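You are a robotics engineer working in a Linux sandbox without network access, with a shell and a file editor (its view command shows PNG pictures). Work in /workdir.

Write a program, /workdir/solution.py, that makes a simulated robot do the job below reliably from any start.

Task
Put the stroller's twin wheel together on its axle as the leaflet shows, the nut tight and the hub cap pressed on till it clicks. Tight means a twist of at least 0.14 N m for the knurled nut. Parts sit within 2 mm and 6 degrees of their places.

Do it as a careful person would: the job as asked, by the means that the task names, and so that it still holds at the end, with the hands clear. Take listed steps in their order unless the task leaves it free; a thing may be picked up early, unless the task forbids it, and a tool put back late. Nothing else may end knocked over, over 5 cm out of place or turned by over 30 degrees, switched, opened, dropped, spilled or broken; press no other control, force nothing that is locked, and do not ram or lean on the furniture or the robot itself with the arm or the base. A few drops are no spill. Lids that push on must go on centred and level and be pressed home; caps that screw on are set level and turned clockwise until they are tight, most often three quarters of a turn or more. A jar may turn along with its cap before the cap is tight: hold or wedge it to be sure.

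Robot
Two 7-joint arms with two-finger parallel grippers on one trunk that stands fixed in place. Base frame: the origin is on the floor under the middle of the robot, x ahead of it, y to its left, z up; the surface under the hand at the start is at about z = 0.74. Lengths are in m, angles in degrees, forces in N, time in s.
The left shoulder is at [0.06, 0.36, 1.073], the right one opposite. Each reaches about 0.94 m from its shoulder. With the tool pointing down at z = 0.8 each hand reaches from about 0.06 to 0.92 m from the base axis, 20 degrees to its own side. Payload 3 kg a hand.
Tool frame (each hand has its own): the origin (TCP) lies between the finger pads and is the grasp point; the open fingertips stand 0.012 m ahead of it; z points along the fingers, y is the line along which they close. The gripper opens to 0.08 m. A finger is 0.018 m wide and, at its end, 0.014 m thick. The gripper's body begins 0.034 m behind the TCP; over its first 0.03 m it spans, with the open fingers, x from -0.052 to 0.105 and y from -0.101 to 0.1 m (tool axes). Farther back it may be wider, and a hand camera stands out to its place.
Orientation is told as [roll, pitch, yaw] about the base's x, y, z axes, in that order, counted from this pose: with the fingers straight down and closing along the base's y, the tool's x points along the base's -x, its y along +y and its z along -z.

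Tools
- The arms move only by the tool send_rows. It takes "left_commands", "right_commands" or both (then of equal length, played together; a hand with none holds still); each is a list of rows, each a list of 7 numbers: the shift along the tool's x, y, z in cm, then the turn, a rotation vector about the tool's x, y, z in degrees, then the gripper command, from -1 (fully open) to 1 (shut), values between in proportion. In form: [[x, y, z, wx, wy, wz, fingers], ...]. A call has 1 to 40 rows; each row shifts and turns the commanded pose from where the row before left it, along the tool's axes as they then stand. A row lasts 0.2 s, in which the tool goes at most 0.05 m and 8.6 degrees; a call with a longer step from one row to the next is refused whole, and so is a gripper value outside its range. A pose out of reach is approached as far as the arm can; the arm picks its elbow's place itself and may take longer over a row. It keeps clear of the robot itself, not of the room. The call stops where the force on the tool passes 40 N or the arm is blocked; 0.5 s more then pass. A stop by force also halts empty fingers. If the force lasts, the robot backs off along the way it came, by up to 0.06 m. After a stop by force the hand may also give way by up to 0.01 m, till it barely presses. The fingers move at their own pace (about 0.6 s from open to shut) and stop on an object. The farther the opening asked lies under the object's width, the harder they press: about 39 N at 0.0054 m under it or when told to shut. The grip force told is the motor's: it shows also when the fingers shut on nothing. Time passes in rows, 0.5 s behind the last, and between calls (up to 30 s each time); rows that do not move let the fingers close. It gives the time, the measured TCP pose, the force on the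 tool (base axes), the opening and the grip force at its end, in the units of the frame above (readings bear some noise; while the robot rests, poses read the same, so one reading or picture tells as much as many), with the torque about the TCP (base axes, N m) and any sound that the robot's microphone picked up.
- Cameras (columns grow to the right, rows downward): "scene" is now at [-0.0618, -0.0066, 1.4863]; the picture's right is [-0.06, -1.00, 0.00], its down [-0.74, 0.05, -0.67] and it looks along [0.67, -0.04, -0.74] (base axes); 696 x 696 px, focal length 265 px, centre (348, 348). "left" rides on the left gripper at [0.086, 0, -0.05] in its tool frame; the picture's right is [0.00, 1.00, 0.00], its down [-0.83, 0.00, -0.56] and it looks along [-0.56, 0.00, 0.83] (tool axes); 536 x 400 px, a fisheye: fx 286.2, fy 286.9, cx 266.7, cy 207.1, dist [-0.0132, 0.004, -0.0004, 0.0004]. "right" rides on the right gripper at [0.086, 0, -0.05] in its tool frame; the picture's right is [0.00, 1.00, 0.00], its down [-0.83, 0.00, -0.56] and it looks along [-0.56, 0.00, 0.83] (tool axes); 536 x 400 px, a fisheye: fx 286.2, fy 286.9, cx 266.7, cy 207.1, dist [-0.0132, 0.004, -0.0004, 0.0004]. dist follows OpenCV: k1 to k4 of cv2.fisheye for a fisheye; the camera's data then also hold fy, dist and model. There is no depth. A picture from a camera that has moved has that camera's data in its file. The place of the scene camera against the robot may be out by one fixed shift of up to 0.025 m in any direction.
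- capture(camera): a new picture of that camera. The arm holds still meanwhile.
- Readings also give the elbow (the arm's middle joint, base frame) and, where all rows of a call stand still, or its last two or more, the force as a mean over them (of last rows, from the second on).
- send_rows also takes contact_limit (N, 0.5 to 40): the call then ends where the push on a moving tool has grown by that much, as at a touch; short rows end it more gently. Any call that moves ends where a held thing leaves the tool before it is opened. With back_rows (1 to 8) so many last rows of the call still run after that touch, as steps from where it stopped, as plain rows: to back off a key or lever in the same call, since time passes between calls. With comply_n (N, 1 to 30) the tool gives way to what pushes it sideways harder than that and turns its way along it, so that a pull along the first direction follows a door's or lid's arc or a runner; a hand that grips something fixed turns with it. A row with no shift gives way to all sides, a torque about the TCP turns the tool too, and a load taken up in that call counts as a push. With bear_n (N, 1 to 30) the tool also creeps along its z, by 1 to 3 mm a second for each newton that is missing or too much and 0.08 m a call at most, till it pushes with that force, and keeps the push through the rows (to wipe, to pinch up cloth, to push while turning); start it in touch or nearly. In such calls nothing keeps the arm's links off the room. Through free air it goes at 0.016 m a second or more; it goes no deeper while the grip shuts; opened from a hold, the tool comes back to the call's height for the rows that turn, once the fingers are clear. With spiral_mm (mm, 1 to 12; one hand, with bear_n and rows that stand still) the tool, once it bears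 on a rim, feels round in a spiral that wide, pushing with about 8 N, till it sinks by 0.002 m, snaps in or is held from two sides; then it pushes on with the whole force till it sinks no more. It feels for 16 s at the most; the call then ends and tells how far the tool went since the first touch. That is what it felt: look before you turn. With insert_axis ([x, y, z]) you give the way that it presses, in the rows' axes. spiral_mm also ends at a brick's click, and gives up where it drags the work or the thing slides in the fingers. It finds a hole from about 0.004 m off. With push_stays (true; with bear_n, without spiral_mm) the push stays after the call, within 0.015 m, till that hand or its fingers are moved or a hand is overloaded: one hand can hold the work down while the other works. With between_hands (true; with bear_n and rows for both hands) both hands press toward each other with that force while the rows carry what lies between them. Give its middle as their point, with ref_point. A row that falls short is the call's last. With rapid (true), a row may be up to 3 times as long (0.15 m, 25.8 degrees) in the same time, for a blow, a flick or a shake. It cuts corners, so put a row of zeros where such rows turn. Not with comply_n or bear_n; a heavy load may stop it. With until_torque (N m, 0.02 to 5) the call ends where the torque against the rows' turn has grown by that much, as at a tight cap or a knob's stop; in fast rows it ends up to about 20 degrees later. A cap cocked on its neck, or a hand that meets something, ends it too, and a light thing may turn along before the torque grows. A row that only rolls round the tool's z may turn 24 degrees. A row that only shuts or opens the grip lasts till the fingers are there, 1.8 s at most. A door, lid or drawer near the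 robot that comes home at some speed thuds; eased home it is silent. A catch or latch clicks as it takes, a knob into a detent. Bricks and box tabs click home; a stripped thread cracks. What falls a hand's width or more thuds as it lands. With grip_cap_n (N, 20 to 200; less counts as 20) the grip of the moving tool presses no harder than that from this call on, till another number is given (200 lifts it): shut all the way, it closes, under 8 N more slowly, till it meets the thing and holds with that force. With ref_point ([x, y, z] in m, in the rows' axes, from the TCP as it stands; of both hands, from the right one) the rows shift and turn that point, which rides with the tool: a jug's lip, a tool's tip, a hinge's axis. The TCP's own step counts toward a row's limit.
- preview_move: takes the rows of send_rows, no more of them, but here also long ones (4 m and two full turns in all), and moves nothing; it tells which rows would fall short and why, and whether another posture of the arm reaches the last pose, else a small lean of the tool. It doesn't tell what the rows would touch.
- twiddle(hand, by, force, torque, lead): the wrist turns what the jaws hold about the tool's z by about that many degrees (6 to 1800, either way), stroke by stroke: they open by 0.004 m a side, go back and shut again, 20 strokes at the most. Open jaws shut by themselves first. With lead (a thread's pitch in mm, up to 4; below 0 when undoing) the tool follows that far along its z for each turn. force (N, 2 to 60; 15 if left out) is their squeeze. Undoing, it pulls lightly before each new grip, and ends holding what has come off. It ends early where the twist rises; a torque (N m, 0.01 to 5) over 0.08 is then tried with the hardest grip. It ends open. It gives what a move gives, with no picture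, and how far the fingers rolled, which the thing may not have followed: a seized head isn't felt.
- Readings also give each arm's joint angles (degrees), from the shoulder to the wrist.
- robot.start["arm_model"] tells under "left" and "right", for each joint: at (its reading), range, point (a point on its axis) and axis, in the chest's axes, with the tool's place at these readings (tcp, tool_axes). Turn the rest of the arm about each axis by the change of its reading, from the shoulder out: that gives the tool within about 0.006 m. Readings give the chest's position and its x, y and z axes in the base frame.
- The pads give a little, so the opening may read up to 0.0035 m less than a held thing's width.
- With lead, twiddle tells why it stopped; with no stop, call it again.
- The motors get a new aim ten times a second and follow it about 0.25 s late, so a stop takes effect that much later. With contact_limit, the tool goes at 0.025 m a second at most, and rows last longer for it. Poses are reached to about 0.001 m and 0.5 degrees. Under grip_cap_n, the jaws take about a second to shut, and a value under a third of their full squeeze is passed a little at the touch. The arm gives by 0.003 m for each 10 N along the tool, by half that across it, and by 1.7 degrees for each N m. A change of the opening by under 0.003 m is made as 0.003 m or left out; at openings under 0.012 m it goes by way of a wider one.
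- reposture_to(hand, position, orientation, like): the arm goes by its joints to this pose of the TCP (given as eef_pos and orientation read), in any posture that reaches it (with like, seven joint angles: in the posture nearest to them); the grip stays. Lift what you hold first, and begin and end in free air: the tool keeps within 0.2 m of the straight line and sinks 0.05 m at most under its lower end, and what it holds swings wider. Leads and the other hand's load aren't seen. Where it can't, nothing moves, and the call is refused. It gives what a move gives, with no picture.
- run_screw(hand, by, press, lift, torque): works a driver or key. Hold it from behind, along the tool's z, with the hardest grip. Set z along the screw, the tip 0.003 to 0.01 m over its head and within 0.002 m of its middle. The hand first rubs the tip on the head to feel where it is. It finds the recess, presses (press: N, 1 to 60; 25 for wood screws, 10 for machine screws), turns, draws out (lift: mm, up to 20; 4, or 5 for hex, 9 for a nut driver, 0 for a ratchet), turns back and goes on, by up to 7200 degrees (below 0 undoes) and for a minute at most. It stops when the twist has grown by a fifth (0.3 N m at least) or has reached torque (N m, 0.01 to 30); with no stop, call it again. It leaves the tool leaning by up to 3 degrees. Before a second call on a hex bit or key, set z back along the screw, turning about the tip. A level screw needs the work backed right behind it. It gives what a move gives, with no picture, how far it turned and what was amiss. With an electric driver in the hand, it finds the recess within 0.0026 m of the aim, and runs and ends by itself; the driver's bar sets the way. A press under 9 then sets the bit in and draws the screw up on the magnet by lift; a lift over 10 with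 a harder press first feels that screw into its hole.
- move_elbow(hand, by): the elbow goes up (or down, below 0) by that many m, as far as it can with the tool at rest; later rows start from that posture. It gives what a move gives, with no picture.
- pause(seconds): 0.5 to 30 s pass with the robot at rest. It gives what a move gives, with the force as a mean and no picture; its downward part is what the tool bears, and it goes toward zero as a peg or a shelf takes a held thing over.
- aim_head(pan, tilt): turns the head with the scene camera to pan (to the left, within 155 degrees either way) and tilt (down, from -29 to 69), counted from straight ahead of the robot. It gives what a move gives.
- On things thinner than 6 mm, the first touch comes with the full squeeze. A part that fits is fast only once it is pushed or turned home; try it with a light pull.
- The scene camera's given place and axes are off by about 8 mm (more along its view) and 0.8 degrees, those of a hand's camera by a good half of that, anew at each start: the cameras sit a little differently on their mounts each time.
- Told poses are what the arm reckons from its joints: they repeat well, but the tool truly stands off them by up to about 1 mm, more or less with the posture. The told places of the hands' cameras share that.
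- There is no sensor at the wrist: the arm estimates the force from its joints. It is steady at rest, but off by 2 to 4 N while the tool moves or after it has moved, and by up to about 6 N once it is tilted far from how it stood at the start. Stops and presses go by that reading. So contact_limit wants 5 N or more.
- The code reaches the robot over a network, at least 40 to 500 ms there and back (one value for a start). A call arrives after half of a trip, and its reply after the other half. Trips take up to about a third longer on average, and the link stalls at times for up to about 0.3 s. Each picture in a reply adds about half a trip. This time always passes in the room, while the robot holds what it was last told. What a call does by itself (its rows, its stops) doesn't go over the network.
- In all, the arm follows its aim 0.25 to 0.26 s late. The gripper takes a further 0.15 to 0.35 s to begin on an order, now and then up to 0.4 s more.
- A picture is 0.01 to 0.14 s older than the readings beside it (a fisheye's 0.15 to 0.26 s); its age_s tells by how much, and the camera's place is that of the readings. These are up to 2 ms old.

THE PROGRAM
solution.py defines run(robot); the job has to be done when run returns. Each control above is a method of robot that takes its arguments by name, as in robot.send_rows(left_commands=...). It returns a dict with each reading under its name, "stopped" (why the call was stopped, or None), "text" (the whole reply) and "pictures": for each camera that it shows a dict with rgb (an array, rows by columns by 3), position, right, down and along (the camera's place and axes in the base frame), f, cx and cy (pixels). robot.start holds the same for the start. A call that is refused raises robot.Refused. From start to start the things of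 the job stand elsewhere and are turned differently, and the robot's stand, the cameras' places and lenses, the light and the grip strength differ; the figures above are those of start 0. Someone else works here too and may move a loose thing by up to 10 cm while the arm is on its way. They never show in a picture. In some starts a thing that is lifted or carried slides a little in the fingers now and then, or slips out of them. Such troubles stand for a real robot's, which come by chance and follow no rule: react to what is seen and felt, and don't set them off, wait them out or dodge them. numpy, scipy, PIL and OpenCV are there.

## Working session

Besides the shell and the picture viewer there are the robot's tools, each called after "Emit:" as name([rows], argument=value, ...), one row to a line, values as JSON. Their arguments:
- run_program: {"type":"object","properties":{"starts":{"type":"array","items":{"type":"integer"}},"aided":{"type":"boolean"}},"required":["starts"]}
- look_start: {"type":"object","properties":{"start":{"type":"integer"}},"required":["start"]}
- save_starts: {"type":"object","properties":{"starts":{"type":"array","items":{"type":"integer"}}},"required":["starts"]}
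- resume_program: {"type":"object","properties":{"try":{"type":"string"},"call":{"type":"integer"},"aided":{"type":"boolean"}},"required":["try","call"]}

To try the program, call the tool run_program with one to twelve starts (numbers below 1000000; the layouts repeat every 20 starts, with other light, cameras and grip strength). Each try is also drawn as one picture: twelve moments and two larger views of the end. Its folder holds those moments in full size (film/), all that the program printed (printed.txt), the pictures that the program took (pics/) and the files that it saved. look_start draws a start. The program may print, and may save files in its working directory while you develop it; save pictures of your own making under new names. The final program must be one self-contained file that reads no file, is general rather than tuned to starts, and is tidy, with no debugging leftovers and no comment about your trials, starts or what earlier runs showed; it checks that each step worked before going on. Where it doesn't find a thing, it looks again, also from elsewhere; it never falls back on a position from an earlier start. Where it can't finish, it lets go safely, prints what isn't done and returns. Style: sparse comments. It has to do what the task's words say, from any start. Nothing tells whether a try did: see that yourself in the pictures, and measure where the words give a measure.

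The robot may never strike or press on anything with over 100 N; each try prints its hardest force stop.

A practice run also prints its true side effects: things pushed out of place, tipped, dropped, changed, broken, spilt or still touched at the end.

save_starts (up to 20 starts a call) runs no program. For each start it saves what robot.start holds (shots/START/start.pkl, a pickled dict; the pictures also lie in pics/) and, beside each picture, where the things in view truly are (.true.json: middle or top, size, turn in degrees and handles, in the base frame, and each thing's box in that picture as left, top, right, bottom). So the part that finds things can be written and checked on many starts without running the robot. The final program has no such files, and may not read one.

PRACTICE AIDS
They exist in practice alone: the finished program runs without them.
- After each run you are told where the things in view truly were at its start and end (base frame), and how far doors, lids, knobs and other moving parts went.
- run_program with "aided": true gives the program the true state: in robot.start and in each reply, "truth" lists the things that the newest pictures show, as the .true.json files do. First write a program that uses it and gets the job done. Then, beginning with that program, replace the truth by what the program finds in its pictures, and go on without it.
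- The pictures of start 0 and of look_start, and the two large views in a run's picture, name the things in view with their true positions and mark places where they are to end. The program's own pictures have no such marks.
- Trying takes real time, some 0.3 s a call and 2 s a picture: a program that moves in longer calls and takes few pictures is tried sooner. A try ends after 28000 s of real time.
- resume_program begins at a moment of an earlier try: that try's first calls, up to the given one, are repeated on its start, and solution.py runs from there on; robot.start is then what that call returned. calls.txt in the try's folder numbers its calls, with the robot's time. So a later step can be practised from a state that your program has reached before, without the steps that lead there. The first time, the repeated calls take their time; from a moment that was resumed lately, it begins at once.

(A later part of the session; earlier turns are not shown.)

```bash
cd /workdir; ls; wc -l src/*.py; cat src/10_vision.py
```

```text
dev
pics
runs
shots
solution.py
src
src_old
start0
  388 src/10_vision.py
  288 src/20_find.py
  193 src/30_bench.py
  221 src/40_arm.py
  120 src/50_plan.py
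  556 src/60_job.py
 1766 total
"""Puts the stroller's twin wheel together on its axle, in the order of the leaflet."""
from contextlib import suppress
from copy import copy
from dataclasses import dataclass, field, replace
from functools import cached_property
from itertools import product

import cv2
import numpy as np
from scipy.spatial.transform import Rotation

MM = 0.001
TABLE = 0.74
BOARD = 0.75
STAND = 0.758
UP = np.array([0.0, 0.0, 1.0])
TOOL_DOWN = np.diag([-1.0, 1.0, -1.0])
FINGERTIP = 12 * MM
SIDE = {"left": 1, "right": -1}


class Setback(Exception):
    """A step did not work out; it may be tried again."""


def unit(v):
    return v / (np.linalg.norm(v, axis=-1, keepdims=True) + 1e-12)


def turn(rotvec):
    return Rotation.from_rotvec(rotvec).as_matrix()


def yaw_turn(degrees):
    return turn(np.radians(degrees) * UP)


def swing(a, b):
    """Rotation vector of the shortest turn from direction a to direction b."""
    normal = np.cross(a, b)
    return unit(normal) * np.arctan2(np.linalg.norm(normal), a @ b)


def angle(a, b):
    return np.degrees(np.linalg.norm(swing(a, b)))


def apart(a, b):
    return np.linalg.norm((np.asarray(a)[..., :2] - np.asarray(b)[..., :2]), axis=-1)


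@dataclass
class Pose:
    p: np.ndarray
    R: np.ndarray = field(default_factory=lambda: np.eye(3))

    def __matmul__(self, other):
        return Pose(self.place(other.p), self.R @ other.R)

    def inverse(self):
        return Pose(-self.p @ self.R, self.R.T)

    def place(self, points):
        return points @ self.R.T + self.p

    def local(self, points):
        return (points - self.p) @ self.R

    def moved(self, step):
        return Pose(self.p + step[:3], turn(step[3:]) @ self.R)

    def shifted(self, shift):
        return Pose(self.p + shift, self.R)

    def step_from(self, other):
        return np.r_[self.p - other.p, Rotation.from_matrix(self.R @ other.R.T).as_rotvec()]

    @property
    def axis(self):
        return self.R[:, 2]

    @property
    def tilt(self):
        return angle(self.axis, UP)


# ---------------------------------------------------------------- pictures

class View:
    """A fisheye picture of a hand camera, with the pose of the tool that took it."""

    def __init__(self, picture, tool, opening, mount_fix, cast=None):
        self.picture, self.tool, self.opening, self.cast = picture, tool, opening, cast
        self.rgb = np.asarray(picture["rgb"], np.float32)
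        axes = np.array([picture["right"], picture["down"], picture["along"]]).T
        self.told = Pose(np.array(picture["position"], float), Rotation.from_matrix(axes).as_matrix())
        self.remount(mount_fix)

    def remount(self, fix):
        self.camera = self.told @ Pose(fix[:3], turn(fix[3:]))

    def in_hand(self):
        """The same view with the tool's frame for its world."""
        view = copy(self)
        view.camera, view.tool = self.tool.inverse() @ self.camera, Pose(np.zeros(3))
        return view

    def project(self, points):
        pic = self.picture
        q = self.camera.local(points)
        r = np.hypot(q[..., 0], q[..., 1]) + 1e-12
        t = np.arctan2(r, q[..., 2])
        scale = t * np.polyval([*pic["dist"][::-1], 1.0], t * t) / r
        return np.stack([pic["f"] * scale * q[..., 0] + pic["cx"],
                         pic["fy"] * scale * q[..., 1] + pic["cy"]], -1)

    def sample(self, uv, image=None, method=cv2.INTER_CUBIC):
        uv = uv.astype(np.float32)
        return cv2.remap(self.rgb if image is None else image, uv[..., 0], uv[..., 1],
                         method, borderMode=cv2.BORDER_REPLICATE)

    @cached_property
    def slopes(self):
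        """Colour gradients along columns and rows, as contrasts."""
        smooth = cv2.GaussianBlur(self.rgb, (0, 0), 0.9)
        level = cv2.GaussianBlur(smooth.mean(-1), (0, 0), 2.5)[..., None] + 25
        return [cv2.Sobel(smooth, cv2.CV_32F, *d) / 4 / level for d in ((1, 0), (0, 1))]

    def along_sight(self, point, z):
        """The point at height z that looks the same as the given one."""
        ray = point - self.camera.p
        return self.camera.p + ray * (z - self.camera.p[2]) / ray[2]

    def sees(self, points, margin=1 * MM):
        """Which points lie in the picture and are not hidden by the gripper."""
        uv = self.project(points)
        rows, cols = self.rgb.shape[:2]
        seen = (np.abs(uv - [cols / 2, rows / 2]) < [cols / 2 - 3, rows / 2 - 3]).all(-1)
        seen &= np.hypot(uv[..., 0] - self.picture["cx"], uv[..., 1] - self.picture["cy"]) < 295
        eye = self.tool.local(self.camera.p)
        ray = self.tool.local(points) - eye
        seen &= ray[..., 2] > -0.40 * ray[..., 0]
        inward = 1 / np.where(np.abs(ray) < 1e-9, 1e-9, ray)
        half = self.opening / 2
        for side in (1, -1):
            for out0, out1, z0, z1 in ((0, 15, -10, 12), (9, 30, -34, -4)):
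                low = np.array([-9 * MM - margin, side * (half + out0 * MM - margin), z0 * MM - margin])
                high = np.array([9 * MM + margin, side * (half + out1 * MM + margin), z1 * MM + margin])
                a, b = (low - eye) * inward, (high - eye) * inward
                enter, leave = np.minimum(a, b).max(-1), np.maximum(a, b).min(-1)
                seen &= (enter > leave) | (enter > 1) | (leave < 0)
        return seen


# ---------------------------------------------------------------- part models

ANY = (0.0, 0.0, 0.0)
BRIGHTER = (0.58, 0.58, 0.58)
DARKER = (-0.58, -0.58, -0.58)
WARMER = (0.7, 0.0, -0.7)
COOLER = (-0.7, 0.0, 0.7)
BLUER = (-0.2, 0.0, 1.0)
LESS_RED = (-0.82, 0.41, 0.41)
NEAR, FAR = 1, -1


@dataclass
class Circle:
    """A circular edge (mm from the middle of the top face); tint is the colour change outward."""
    radius: float
    z: float = 0.0
    tint: tuple = ANY
    count: int = 48
    half: int = 0

    def points(self, eye):
        phi = (np.arange(self.count) + 0.5) * 2 * np.pi / self.count
        out = np.stack([np.cos(phi), np.sin(phi), 0 * phi], -1)
        at = (self.radius * out + self.z * UP) * MM
        sight = unit(eye - at)
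        shown = self.half * (sight * out).sum(-1) > 0.1 if self.half else sight[:, 2] > 0.12
        return at[shown], np.cross(UP, out)[shown], out[shown]


@dataclass
class Wall:
    """The two outlines of a cylinder between two heights."""
    radius: float
    top: float
    bottom: float
    tint: tuple = ANY
    count: int = 8

    def points(self, eye):
        radius, away = self.radius * MM, np.hypot(eye[0], eye[1])
        if away < 1.2 * radius or away < 0.25 * np.linalg.norm(eye):
            return (np.zeros((0, 3)),) * 3
        phi = np.arctan2(eye[1], eye[0]) + np.repeat([1, -1], self.count) * np.arccos(radius / away)
        out = np.stack([np.cos(phi), np.sin(phi), 0 * phi], -1)
        z = np.tile(np.linspace(self.top, self.bottom, self.count), 2)
        return radius * out + z[:, None] * MM * UP, np.tile(UP, (len(z), 1)), out


@dataclass(eq=False)
class Kind:
    """A kind of part, with its frame in the middle of its top face.

    The jaws take it across width and down to depth, under a handle that may stand up from that face.
    Seen from above, it has bands of colour (with their radii in mm and a weight) at the height bands_at.
    On the axle it is told by its mark: a circle of one colour, and the least share of its edges.
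    """
    name: str
    radius: float
    height: float
    width: float
    depth: float
    bands: list
    edges: list
    held_edges: list = None
    mark: tuple = None
    rests_on: float = BOARD
    handle: float = 0.0
    bands_at: float = 0.0

    @property
    def sweep(self):
        return PEDAL + 14 * MM if self is BRACKET else self.radius


RIM = Circle(56, -1.5, BRIGHTER, count=96)
ROD = Wall(4, 85, 20, count=16)
TYRE = 57 * MM
PEDAL = 81 * MM

WHEEL = Kind("loose wheel", 70 * MM, 26 * MM, 34.5 * MM, 5.5 * MM,
             bands=[("dark", 51.5, 55, 0.5), ("pale", 58, 66, 0.5), ("pale", 30, 54, -0.5)],
             edges=[RIM], mark=("dark", 53.5, -1.5, 0.6))
AXLE = replace(WHEEL, name="axle wheel", width=8 * MM, depth=22 * MM, handle=88 * MM)
TWIN = replace(AXLE, name="twin wheel", depth=8 * MM, edges=[replace(RIM, z=73.5)], bands_at=75 * MM)
FASTENED = replace(TWIN, width=27 * MM, depth=10 * MM, handle=92 * MM)
RING = Kind("brake ring", 26 * MM, 8 * MM, 51 * MM, 6.5 * MM,
            bands=[("red", 6, 22, 1), ("red", 31, 36, -1)],
            edges=[Circle(21.1, 0, LESS_RED, count=60), Circle(4.3, -0.2, BRIGHTER, count=24)],
            mark=("red", 15, 0, 0.3))
WASHER = Kind("washer", 10.5 * MM, 3 * MM, 20 * MM, 6 * MM,
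              bands=[("pale", 5.5, 9, 1), ("pale", 12, 15, -1), ("pale", 0, 2.5, -0.5), ("dark", 0, 2.5, -0.3)],
              edges=[Circle(10.5, 0.2, DARKER), Circle(4.5, 0.2, BRIGHTER, count=24)],
              held_edges=[Circle(10.2, 0.3, half=FAR), Circle(10.3, -2.7, half=NEAR),
                          Circle(4.5, 0, half=NEAR, count=24), Circle(4.5, -2.4, half=FAR, count=24)],
              mark=("pale", 7.7, 0, 0.45), rests_on=STAND)
BEARING = Kind("bearing", 11 * MM, 7 * MM, 21 * MM, 8 * MM,
               bands=[("seal", 6.5, 9, 1.3), ("seal", 12, 16, -1), ("seal", 0, 4, -0.5)],
               edges=[Circle(9.3, 0.5, COOLER), Circle(6, 0.5, WARMER, count=32)],
               held_edges=[Circle(10.3, 0.1, half=FAR), Circle(10.65, -6.4, half=NEAR),
                           Circle(9.2, 0.35, COOLER), Circle(6.1, 0.3, WARMER, count=32)],
               mark=("seal", 7.7, 0.4, 0.35), rests_on=STAND)
SPACER = Kind("spacer sleeve", 7 * MM, 22 * MM, 13 * MM, 18 * MM,
              bands=[("brass", 0, 6.5, 1), ("brass", 18, 24, -1), ("other", 18, 24, -0.4)], bands_at=-10 * MM,
              edges=[Circle(6.4, 0, BLUER, half=FAR, count=32), Circle(6.4, -21.5, BLUER, half=NEAR, count=32),
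                     Wall(6.6, -3, -19, BLUER, count=10), Circle(4.1, -0.2, BRIGHTER, count=24)],
              mark=("amber", 6.5, -7, 0.12))
BRACKET = Kind("leg bracket", 19 * MM, 32 * MM, 37.5 * MM, 9 * MM,
               bands=[("red", 0, 9, 1), ("red", 22, 28, -1)], bands_at=-13 * MM,
               edges=[Circle(18.9, 0.4), Circle(11.15, 0, BRIGHTER), Circle(8, -5.5, count=24)],
               held_edges=[Circle(18.2, 0.7, half=FAR), Circle(18.8, -0.15, half=NEAR), Circle(11, -0.35, BRIGHTER),
                           Circle(7.1, -5.5, half=FAR, count=24), Wall(18.8, -14, -28)],
               mark=("grey", 15, 0, 0.3))
NUT = Kind("knurled nut", 14 * MM, 12 * MM, 27 * MM, 9 * MM,
           bands=[("grey", 6.5, 11.5, 0.7), ("dark", 0, 2.5, 0.2), ("grey", 19, 23, -0.5), ("other", 21, 27, -0.5)],
           edges=[Circle(13.55, 0), Circle(4.4, -0.3, BRIGHTER, count=24)],
           held_edges=[Circle(13.45, 0.3, half=FAR), Circle(13.75, -11.1, half=NEAR),
                       Circle(4.05, -0.5, BRIGHTER, count=24)],
           mark=("grey", 12.3, 0, 0.45))
CAP = Kind("hub cap", 22 * MM, 29 * MM, 43 * MM, 14 * MM,
           bands=[("grey", 0, 18, 1), ("other", 35, 42, -1.2), ("dark", 0, 18, -2)], bands_at=-13 * MM,
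           edges=[Circle(21.4, -1.6, half=FAR), Circle(22.2, -29, half=NEAR), Wall(22.1, -5, -26, count=10)],
           mark=("grey", 19, -1, 0.55))
PEG = Kind("peg", 4 * MM, 8 * MM, 0, 0, bands=[("wood", 0, 2.5, 1), ("wood", 11, 15, -1)], edges=[])

# The leaflet's order, with the height of each part's top over the hub of the axle wheel.
STEPS = [(RING, 8 * MM), (WASHER, 11 * MM), (BEARING, 18 * MM), (SPACER, 40 * MM), (BRACKET, 45 * MM),
         (BEARING, 47 * MM), (WASHER, 50 * MM), (WHEEL, 75 * MM), (WASHER, 78 * MM), (NUT, 92 * MM), (CAP, 98 * MM)]


# ---------------------------------------------------------------- fitting models to edges

class Trace:
    """The edges of a model that a view should show, and where it shows them."""

    def __init__(self, edges, pose, view):
        eye = pose.local(view.camera.p)
        parts = [e.points(eye) for e in edges]
        at, along, out = (np.concatenate([p[i] for p in parts]) for i in range(3))
        edge = np.concatenate([np.full(len(p[0]), i) for i, p in enumerate(parts)])
        seen = view.sees(pose.place(at))
        self.view, self.at, self.edge = view, at[seen], edge[seen]
        self.tint = np.array([e.tint for e in edges])[self.edge]
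        self.uv, ahead, outside = (view.project(pose.place(self.at + 1e-4 * d))
                                   for d in (0, along[seen], out[seen]))
        normal = unit(ahead - self.uv)[:, ::-1] * [1, -1]
        self.normal = normal * np.where((normal * (outside - self.uv)).sum(-1) < 0, -1, 1)[:, None]

    def strength(self, change):
        tint = self.tint[:, None, :]
        return np.where(tint.any(-1), (change * tint).sum(-1), np.linalg.norm(change, axis=-1))

    def sweep(self, pose, shifts):
        """How well the picture's gradients suit the model at each shift from the pose."""
        if len(self.at) < 12:
            return np.zeros(len(shifts))
        uv = self.view.project(pose.place(self.at)[:, None] + shifts)
        gx, gy = (self.view.sample(uv, g, cv2.INTER_LINEAR) for g in self.view.slopes)
        nx, ny = self.normal.T[:, :, None, None].astype(np.float32)
        excess = self.strength(gx * nx + gy * ny) - np.linalg.norm(gx * ny - gy * nx, axis=-1)
        return np.sqrt((excess / 0.4).clip(0, 1)).sum(0) / max(len(self.at), 40)

    def measure(self, reach):
        """Finds the edge along each normal; found holds the weights of the points."""
        self.target, self.found = self.uv, np.zeros(len(self.uv))
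        if not len(self.uv):
            return self
        steps = np.arange(-np.ceil(reach) - 1.5, np.ceil(reach) + 1.6, 0.5)
        line = self.uv[:, None] + steps[:, None] * self.normal[:, None]
        across = self.normal[:, None, ::-1] * [1, -1]
        colour = sum(self.view.sample(line + k * across) for k in (-1, 0, 1)) / 3
        size = self.strength(colour[:, 4:] - colour[:, :-4])
        contrast = size / (colour.mean((1, 2))[:, None] + 25)
        steps = steps[3:-3]
        before, here, after = size[:, :-2], size[:, 1:-1], size[:, 2:]
        merit = np.sqrt(contrast[:, 1:-1].clip(0, 1.5)) * np.exp(-0.5 * (steps / reach) ** 2)
        merit *= (here >= before) & (here > after)
        pick = np.arange(len(merit)), merit.argmax(1)
        shift = 0.25 * (before[pick] - after[pick]) / np.minimum(before[pick] - 2 * here[pick] + after[pick], -1e-6)
        self.target = self.uv + (steps[pick[1]] + shift.clip(-0.3, 0.3))[:, None] * self.normal
        self.found = (merit[pick] > 0) * ((contrast[:, 1:-1][pick] - 0.05) / 0.15).clip(0, 1)
        return self

    def misses(self, pose):
        return ((self.view.project(pose.place(self.at)) - self.target) * self.normal).sum(-1)

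    def weights(self, pose, limit):
        return self.found * (1 - (self.misses(pose) / limit) ** 2).clip(0) ** 2


def gauss_newton(residuals, x, steps=1):
    for _ in range(steps):
        r = residuals(x)
        jacobian = np.stack([(residuals(x + d) - r) / 1e-6 for d in 1e-6 * np.eye(len(x))], -1)
        x = x - np.linalg.lstsq(jacobian, r, rcond=None)[0]
    return x


def leeway(x, y, z, roll, pitch, yaw):
    """Spread of a pose, from mm and degrees."""
    return np.r_[np.array([x, y, z]) * MM, np.radians([roll, pitch, yaw])]


def fit(edges, views, pose, spread, expected=None, reaches=(3, 2, 1.5, 1.2)):
    """Draws a pose onto the edges in the views. Returns it and the share of edges found."""
    expected = expected or pose
    for reach in reaches:
        traces = [Trace(edges, pose, v).measure(reach) for v in views]
        for limit in (2.0 * reach, 1.0 * reach):
            roots = [np.sqrt(t.weights(pose, limit)) for t in traces]

            def residuals(step):
                tried = pose.moved(step)
                return np.concatenate([w * t.misses(tried) for w, t in zip(roots, traces)]
                                      + [tried.step_from(expected) / spread])

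            pose = pose.moved(gauss_newton(residuals, np.zeros(6)))
    agree = np.concatenate([t.weights(pose, 1.5) for t in traces])
    return pose, agree.sum() / max(len(agree), 24)


def lattice(spans, step):
    """Shifts on a regular grid, given in mm."""
    axes = [np.arange(-(s // step), s // step + 1) * step * MM for s in spans]
    return np.stack(np.meshgrid(*axes), -1).reshape(-1, 3)


def best_guesses(edges, view, guesses, shifts, keep):
    """Slides each guess to where it suits the view best, and keeps the best of them."""
    ranked = []
    for guess in guesses:
        scores = Trace(edges, guess, view).sweep(guess, shifts)
        ranked.append((scores.max(), guess.shifted(shifts[scores.argmax()])))
    return [pose for _, pose in sorted(ranked, key=lambda r: -r[0])[:keep]]
```

```bash
cd /workdir; cat src/20_find.py
```

```text
# ---------------------------------------------------------------- finding things by colour

def ramp(value, zero, one):
    return np.clip((value - zero) / (one - zero), 0, 1)


def tones(rgb):
    """Warmth, rosiness and lightness of colours."""
    r, g, b = np.moveaxis(np.log(rgb.clip(0) + 8), -1, 0)
    return np.stack([(r - b) / 2, r + b - 2 * g, (r + g + b) / 3], -1)


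def colour_cast(views):
    """A camera's tones of a neutral grey, taken from the blue board."""
    seen = np.concatenate([tones(v.rgb[:280:4, ::4]).reshape(-1, 3) for v in views])
    blue = seen[(seen[:, 0] < -0.07) & (seen[:, 2] > 4.0)]
    return np.median(blue, 0) + [0.20, 0.01, 0] if len(blue) > 200 else np.array([0.02, 0.02, 4.65])


def colours(rgb, cast):
    warm, rosy, light = np.moveaxis(tones(rgb) - cast.astype(np.float32), -1, 0)
    neutral = ramp(np.abs(warm), 0.15, 0.08) * ramp(np.abs(rosy), 0.2, 0.1)
    red, brass = ramp(rosy, 0.35, 0.6), ramp(rosy, -0.35, -0.6)
    wood = ramp(warm, 0.12, 0.2) * ramp(warm, 0.62, 0.52) * ramp(rosy, -0.03, -0.09) * (1 - brass)
    board = ramp(warm, -0.09, -0.14) * ramp(light, -1.3, -1.0)
    return {"red": red, "brass": brass, "wood": wood, "board": board, "other": 1 - wood - board,
            "seal": ramp(warm, 0.05, 0.15) * (1 - wood) * (1 - red) * (1 - brass),
            "amber": ramp(warm, 0.4, 0.6) * (1 - red),
            "grey": neutral * ramp(light, -0.75, -0.5),
            "pale": neutral * ramp(light, -0.4, -0.1),
            "dark": ramp(light, -0.35, -0.65)}


class Grid:
    """A raster over the table: rows run along x and columns along y."""

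    def __init__(self, low, high, cell):
        self.low, self.cell = np.array(low, float), cell
        self.shape = tuple(((np.array(high) - self.low) / cell).astype(int) + 1)

    def points(self, z):
        xy = np.moveaxis(np.indices(self.shape), 0, -1) * self.cell + self.low
        return np.dstack([xy, np.full(self.shape, z)])

    def index(self, points):
        cells = np.rint((points[..., :2] - self.low) / self.cell).astype(int)
        return cells[..., 0].clip(0, self.shape[0] - 1), cells[..., 1].clip(0, self.shape[1] - 1)

    def top_view(self, view, z):
        """The colour classes as they would lie at height z, and where they are seen."""
        points = self.points(z)
        seen = view.sees(points[::3, ::3], margin=4 * MM).repeat(3, 0).repeat(3, 1)
        return colours(view.sample(view.project(points)), view.cast), seen[:self.shape[0], :self.shape[1]]

    def band(self, inner, outer):
        n = int(outer * MM / self.cell) + 1
        r = np.hypot(*np.mgrid[-n:n + 1, -n:n + 1]) * self.cell / MM
        soft = self.cell / MM / 2
        kernel = ramp(r, outer + soft, outer - soft) * (ramp(r, inner - soft, inner + soft) if inner else 1)
        return (kernel / kernel.sum()).astype(np.float32)


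WORK_LOW, WORK_HIGH = np.array([0.25, -0.7]), np.array([1.05, 0.7])


@dataclass(eq=False)
class Thing:
    kind: Kind
    pose: Pose
    score: float = 0.0
    view: View = None
    lost: bool = False

    @property
    def middle(self):
        return self.pose.place(-self.kind.height / 2 * UP)

    @property
    def top(self):
        return self.pose.place(self.kind.handle * UP)

    @property
    def foot(self):
        """The height of its lowest point."""
        kind, slant = self.kind, np.sin(np.radians(self.pose.tilt))
        return self.middle[2] - min(kind.radius, TYRE) * slant - kind.height / 2 * abs(self.pose.axis[2])

    @property
    def lying(self):
        return self.pose.tilt > 60

    def width(self, tool):
        """Its size between the jaws of a tool."""
        return self.kind.height if abs(self.pose.axis @ tool.R[:, 1]) > 0.8 else self.kind.width

    def lose(self, near):
        self.pose, self.lost = Pose(np.r_[near[:2], BOARD + self.kind.height]), True

    def discs(self):
        """Upright cylinders that hold its shape, each as the middle of its top and a radius."""
        kind, pose = self.kind, self.pose
        top = 2 * self.middle[2] - self.foot
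        slant = np.sin(np.radians(pose.tilt))
        shape = [(np.r_[self.middle[:2], top], np.hypot(kind.radius, kind.height / 2 * slant))]
        if kind.handle:
            shape += [(pose.place(z * kind.handle * UP), 5 * MM) for z in (0.4, 0.7, 1)]
        if kind is BRACKET:
            shape += [(pose.place(np.array([x, 0, -4]) * MM), 12 * MM) for x in range(-84, 76, 6)]
            shape += [(pose.place(np.array([PEDAL, 0, 0])), 19 * MM)]
        return [] if self.lost else shape


def sightings(kind, view, around=None, span=0.14):
    """The places in a view whose colours suit a kind of part, the best first."""
    centre, span = (view.camera.p, 0.42) if around is None else (around, span + kind.radius)
    low, high = np.maximum(centre[:2] - span, WORK_LOW), np.minimum(centre[:2] + span, WORK_HIGH)
    grid = Grid(low, np.maximum(high, low + 0.05), 1.3 * MM if kind.radius < 15 * MM else 2 * MM)
    z = kind.rests_on + kind.height + kind.bands_at
    classes, seen = grid.top_view(view, z)
    seen = seen.astype(np.float32)
    score, cover = 0, 1
    for colour, inner, outer, weight in kind.bands:
        kernel = grid.band(inner, outer)
        shown = cv2.filter2D(seen, -1, kernel, borderType=cv2.BORDER_CONSTANT)
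        amount = cv2.filter2D(classes[colour] * seen, -1, kernel, borderType=cv2.BORDER_CONSTANT)
        score, cover = score + weight * amount / np.maximum(shown, 0.3), np.minimum(cover, shown)
    score = cv2.GaussianBlur(score * ramp(cover, 0.45, 0.85), (0, 0), 1.0)
    size = 2 * int(max(kind.radius, 15 * MM) / grid.cell) + 1
    peaks = (score > 0.25) & (score >= cv2.dilate(score, np.ones((size, size), np.uint8)))
    places = grid.points(z)
    found = [Thing(kind, Pose(places[i, j]), float(score[i, j]), view) for i, j in np.argwhere(peaks)]
    if kind is BRACKET:
        found = [bracket_from_pedal(t, grid, classes["pale"] * seen) for t in found]
    return sorted(found, key=lambda t: -t.score)


def bracket_from_pedal(pedal, grid, pale):
    """Follows the pale bar that leaves the red pedal. The bracket's x axis points at the pedal."""
    yaws = np.radians(np.arange(0, 360, 2))
    along = np.stack([np.cos(yaws), np.sin(yaws)], -1)[:, None, None]
    across = along[..., ::-1] * [-1, 1]
    lengths = np.r_[22:66:4, 98:160:4][:, None, None] * MM

    def amount(offsets):
        at = pedal.pose.p[:2] - lengths * along + np.array(offsets)[:, None] * MM * across
        return pale[grid.index(at)].mean((1, 2))

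    bar = amount([-8, -4, 0, 4, 8]) - 0.6 * amount([-30, -24, 24, 30]) - 0.1 * amount([-16, 16])
    best = bar.argmax()
    R = turn(yaws[best] * UP)
    top = pedal.pose.p - PEDAL * R[:, 0]
    top[2] = BOARD + BRACKET.height
    return Thing(BRACKET, Pose(top, R), min(pedal.score + 0.3, 1.0) * bar[best], pedal.view)


# ---------------------------------------------------------------- measuring a part's pose

def resting(kind, axis, level, sighting):
    """The pose of a part with that axis which rests at that level, where it was sighted."""
    thing = Thing(kind, Pose(np.zeros(3), turn(swing(UP, axis)) @ sighting.pose.R))
    middle_z = level + thing.middle[2] - thing.foot
    shown = (kind.height / 2 + kind.bands_at) * axis
    if kind is BRACKET:
        return thing.pose.shifted(np.r_[sighting.pose.p[:2], middle_z] - thing.middle * UP)
    return thing.pose.shifted(sighting.view.along_sight(sighting.pose.p, middle_z + shown[2]) - shown - thing.middle)


def locate(sighting, views, lowest):
    """Fits a sighted part, which may lie level, lean on an edge or lie on its side, but not under the lowest level."""
    kind, edges = sighting.kind, sighting.kind.edges
    levels = [z for z in (TABLE, BOARD, STAND) if lowest <= z <= kind.rests_on]
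    compass = [yaw_turn(a)[:, 0] for a in range(0, 360, 15)]
    lean = np.arcsin(min(0.5, (BOARD - TABLE) / (1.33 * kind.radius)))
    guesses = [resting(kind, turn(k * lean * d) @ UP, lowest, sighting) for k in (0.75, 1.3) for d in compass[::3]]
    if kind is SPACER:
        guesses = [resting(kind, d, z, sighting) for d in compass[:12] for z in levels]
    shifts = lattice((21, 21, 0) if kind is BRACKET else (12, 12, 0), 1.2)
    reaches = (5, 3, 2, 1.5, 1.2)

    def settled(pose):
        thing = Thing(kind, pose, view=sighting.view)
        level = min(levels, key=lambda z: abs(z - thing.foot))
        axis = UP if pose.tilt < 45 else unit(pose.axis * [1, 1, 0])
        if angle(axis, pose.axis) < min(6.0, 0.45 * np.degrees(lean)) and abs(level - thing.foot) < 4.5 * MM:
            thing.pose = Pose(pose.p, turn(swing(pose.axis, axis)) @ pose.R)
            thing.pose = thing.pose.shifted((level - thing.foot) * UP)
            spread = leeway(5, 5, 0.01, 0.01, 0.01, 1) if axis is UP else leeway(5, 5, 0.3, 1, 1, 10)
            thing.pose, _ = fit(edges, views, thing.pose, spread)
            thing.score = fit(edges, views, thing.pose, leeway(1, 1, 0.5, 0.5, 0.5, 1), reaches=reaches[2:])[1] + 0.03
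        else:
            thing.pose, share = fit(edges, views, pose, leeway(5, 5, 5, 10, 10, 1), reaches=reaches[3:])
            thing.score = share - 0.1 * ramp(lowest - thing.foot, 2 * MM, 6 * MM)
        return thing

    starts = best_guesses(edges, sighting.view, [resting(kind, UP, z, sighting) for z in levels], shifts, 3)
    starts += best_guesses(edges, sighting.view, guesses, shifts, 3)
    spread = leeway(5, 5, 3, 6, 6, 10 if kind is SPACER else 1)
    return max((settled(fit(edges, views, s, spread, reaches=reaches)[0]) for s in starts), key=lambda t: t.score)


def colour_share(kind, pose, views):
    """How much of a part on the axle shows the colour that it should have."""
    colour, radius, z, _ = kind.mark
    shares = []
    for view in views:
        near = pose.local(view.camera.p) * [1, 1, 0]
        points = pose.place(Circle(radius, z, half=NEAR).points(10 * near)[0])
        shares.append(colours(view.sample(view.project(points)[None]), view.cast)[colour].mean())
    return np.mean(shares)


def height_on_axle(kind, seat, tip, views):
    """How far above its seat a part sits on the axle, or None if it is not there."""
    edges = kind.held_edges if kind in (NUT, BRACKET) else kind.edges
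    rises = np.arange(0, tip[2] + kind.height - seat.p[2], 1 * MM)[:, None] * UP
    cocked = [Pose(seat.p, turn(np.radians(14) * yaw_turn(a)[:, 0])) for a in range(0, 360, 60)]
    found = []
    for start in [seat] + best_guesses(edges, views[0], [seat] + cocked, rises, 3):
        pose, share = fit(edges, views, start, leeway(0.7, 0.7, 3, 4, 4, 1))
        colour = colour_share(kind, pose, views)
        note("     dz %.1f dxy %.1f tilt %.1f share %.2f colour %.2f" % ((pose.p[2] - seat.p[2]) / MM, apart(pose.p, seat.p) / MM, pose.tilt, share, colour))
        if share > kind.mark[3] and colour > 0.5 and apart(pose.p, seat.p) < 5 * MM:
            found.append((share + 0.1 * (start is seat), pose.p[2] - seat.p[2]))
    return max(found)[1] if found else None


def pedal_turn(bracket, view):
    """The bracket's pose turned about its boss till its x axis points at the pedal."""
    turns = [bracket.R @ yaw_turn(a) for a in range(-24, 25)]
    patch = lattice((6, 12, 0), 3) + [PEDAL, 0, -3 * MM]
    points = np.array([patch @ R.T + bracket.p for R in turns])
    red = (colours(view.sample(view.project(points)), view.cast)["red"] * view.sees(points)).mean(1)
    best = np.flatnonzero(red >= 0.9 * red.max())
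    return Pose(bracket.p, turns[best[len(best) // 2]]) if red.max() > 0.6 else bracket


def fit_in_hand(kind, hold, views):
    """Where a part lies between the jaws: it is centred there, but may have slid down or swung."""
    views, edges = [v.in_hand() for v in views], kind.held_edges or kind.edges
    pivot = hold.place(-min(kind.height, kind.depth) / 2 * UP)
    swung = [Pose(pivot + R @ (hold.p - pivot), R @ hold.R)
             for R in (turn([0, np.radians(a), 0]) for a in np.arange(-28, 29, 4))]
    shifts = lattice((1.2, 0, kind.depth / 2 / MM + 3), 0.6) + kind.depth / 2 * UP
    best, share = fit(edges, views, hold, leeway(0.4, 0.4, 0.7, 0.7, 1.5, 0.7))
    merit = share + 0.05
    for start in best_guesses(edges, views[-1], swung, shifts, 5):
        expected = min(swung, key=lambda pose: angle(pose.axis, start.axis))
        pose, found = fit(edges, views, start, leeway(0.6, 0.4, 5, 0.7, 6, 0.7), expected)
        doubt = 0.003 * angle(pose.axis, hold.axis) + 8 * abs(pose.p[2] - hold.p[2])
        if found - doubt > merit:
            best, share, merit = pose, found, found - doubt
    return best, share


def rod_share(wheel, views):
    """How plainly an axle stands up from a wheel."""
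    shares = []
    for view in views:
        pose, share = fit([RIM], [view], wheel.pose, leeway(9, 9, 9, 5, 5, 1), reaches=(14, 9, 5, 3, 2))
        if share > 0.5:
            pose, _ = fit([RIM, ROD], [view], pose, leeway(9, 9, 9, 5, 5, 1), reaches=(2, 1.5))
            shares += list(Trace([ROD], pose, view).measure(1.2).weights(pose, 1.5))
    return sum(shares) / max(len(shares), 16)


def calibrate(views, guess, fix, level):
    """Finds how a camera sits on its hand from views of one wheel. Returns the fix and the share of rim found."""
    def wheel(x):
        thing = Thing(AXLE, Pose(guess.p, turn(np.r_[x[9:], 0])))
        return thing.pose.shifted(x[6:9] + (level - thing.foot) * UP)

    x = np.r_[fix, np.zeros(3), swing(UP, guess.axis)[:2]]
    spread = np.r_[leeway(8, 8, 10, 1, 1, 1), 0.05, 0.05, 1e-5, 0.2, 0.2]
    for reach in (18, 14, 10, 6, 4, 2, 1.5, 1.5):
        for view in views:
            view.remount(x[:6])
        traces = [Trace([RIM], wheel(x), v).measure(reach) for v in views]
        roots = [np.sqrt(t.weights(wheel(x), 1.5 * reach)) for t in traces]

        def residuals(y):
            for view in views:
                view.remount(y[:6])
            pose = wheel(y)
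            return np.concatenate([w * t.misses(pose) for w, t in zip(roots, traces)] + [y / spread])

        x = gauss_newton(residuals, x, 2)
    residuals(x)
    return x[:6], wheel(x), np.concatenate([t.weights(wheel(x), 1.0) for t in traces]).mean()
```

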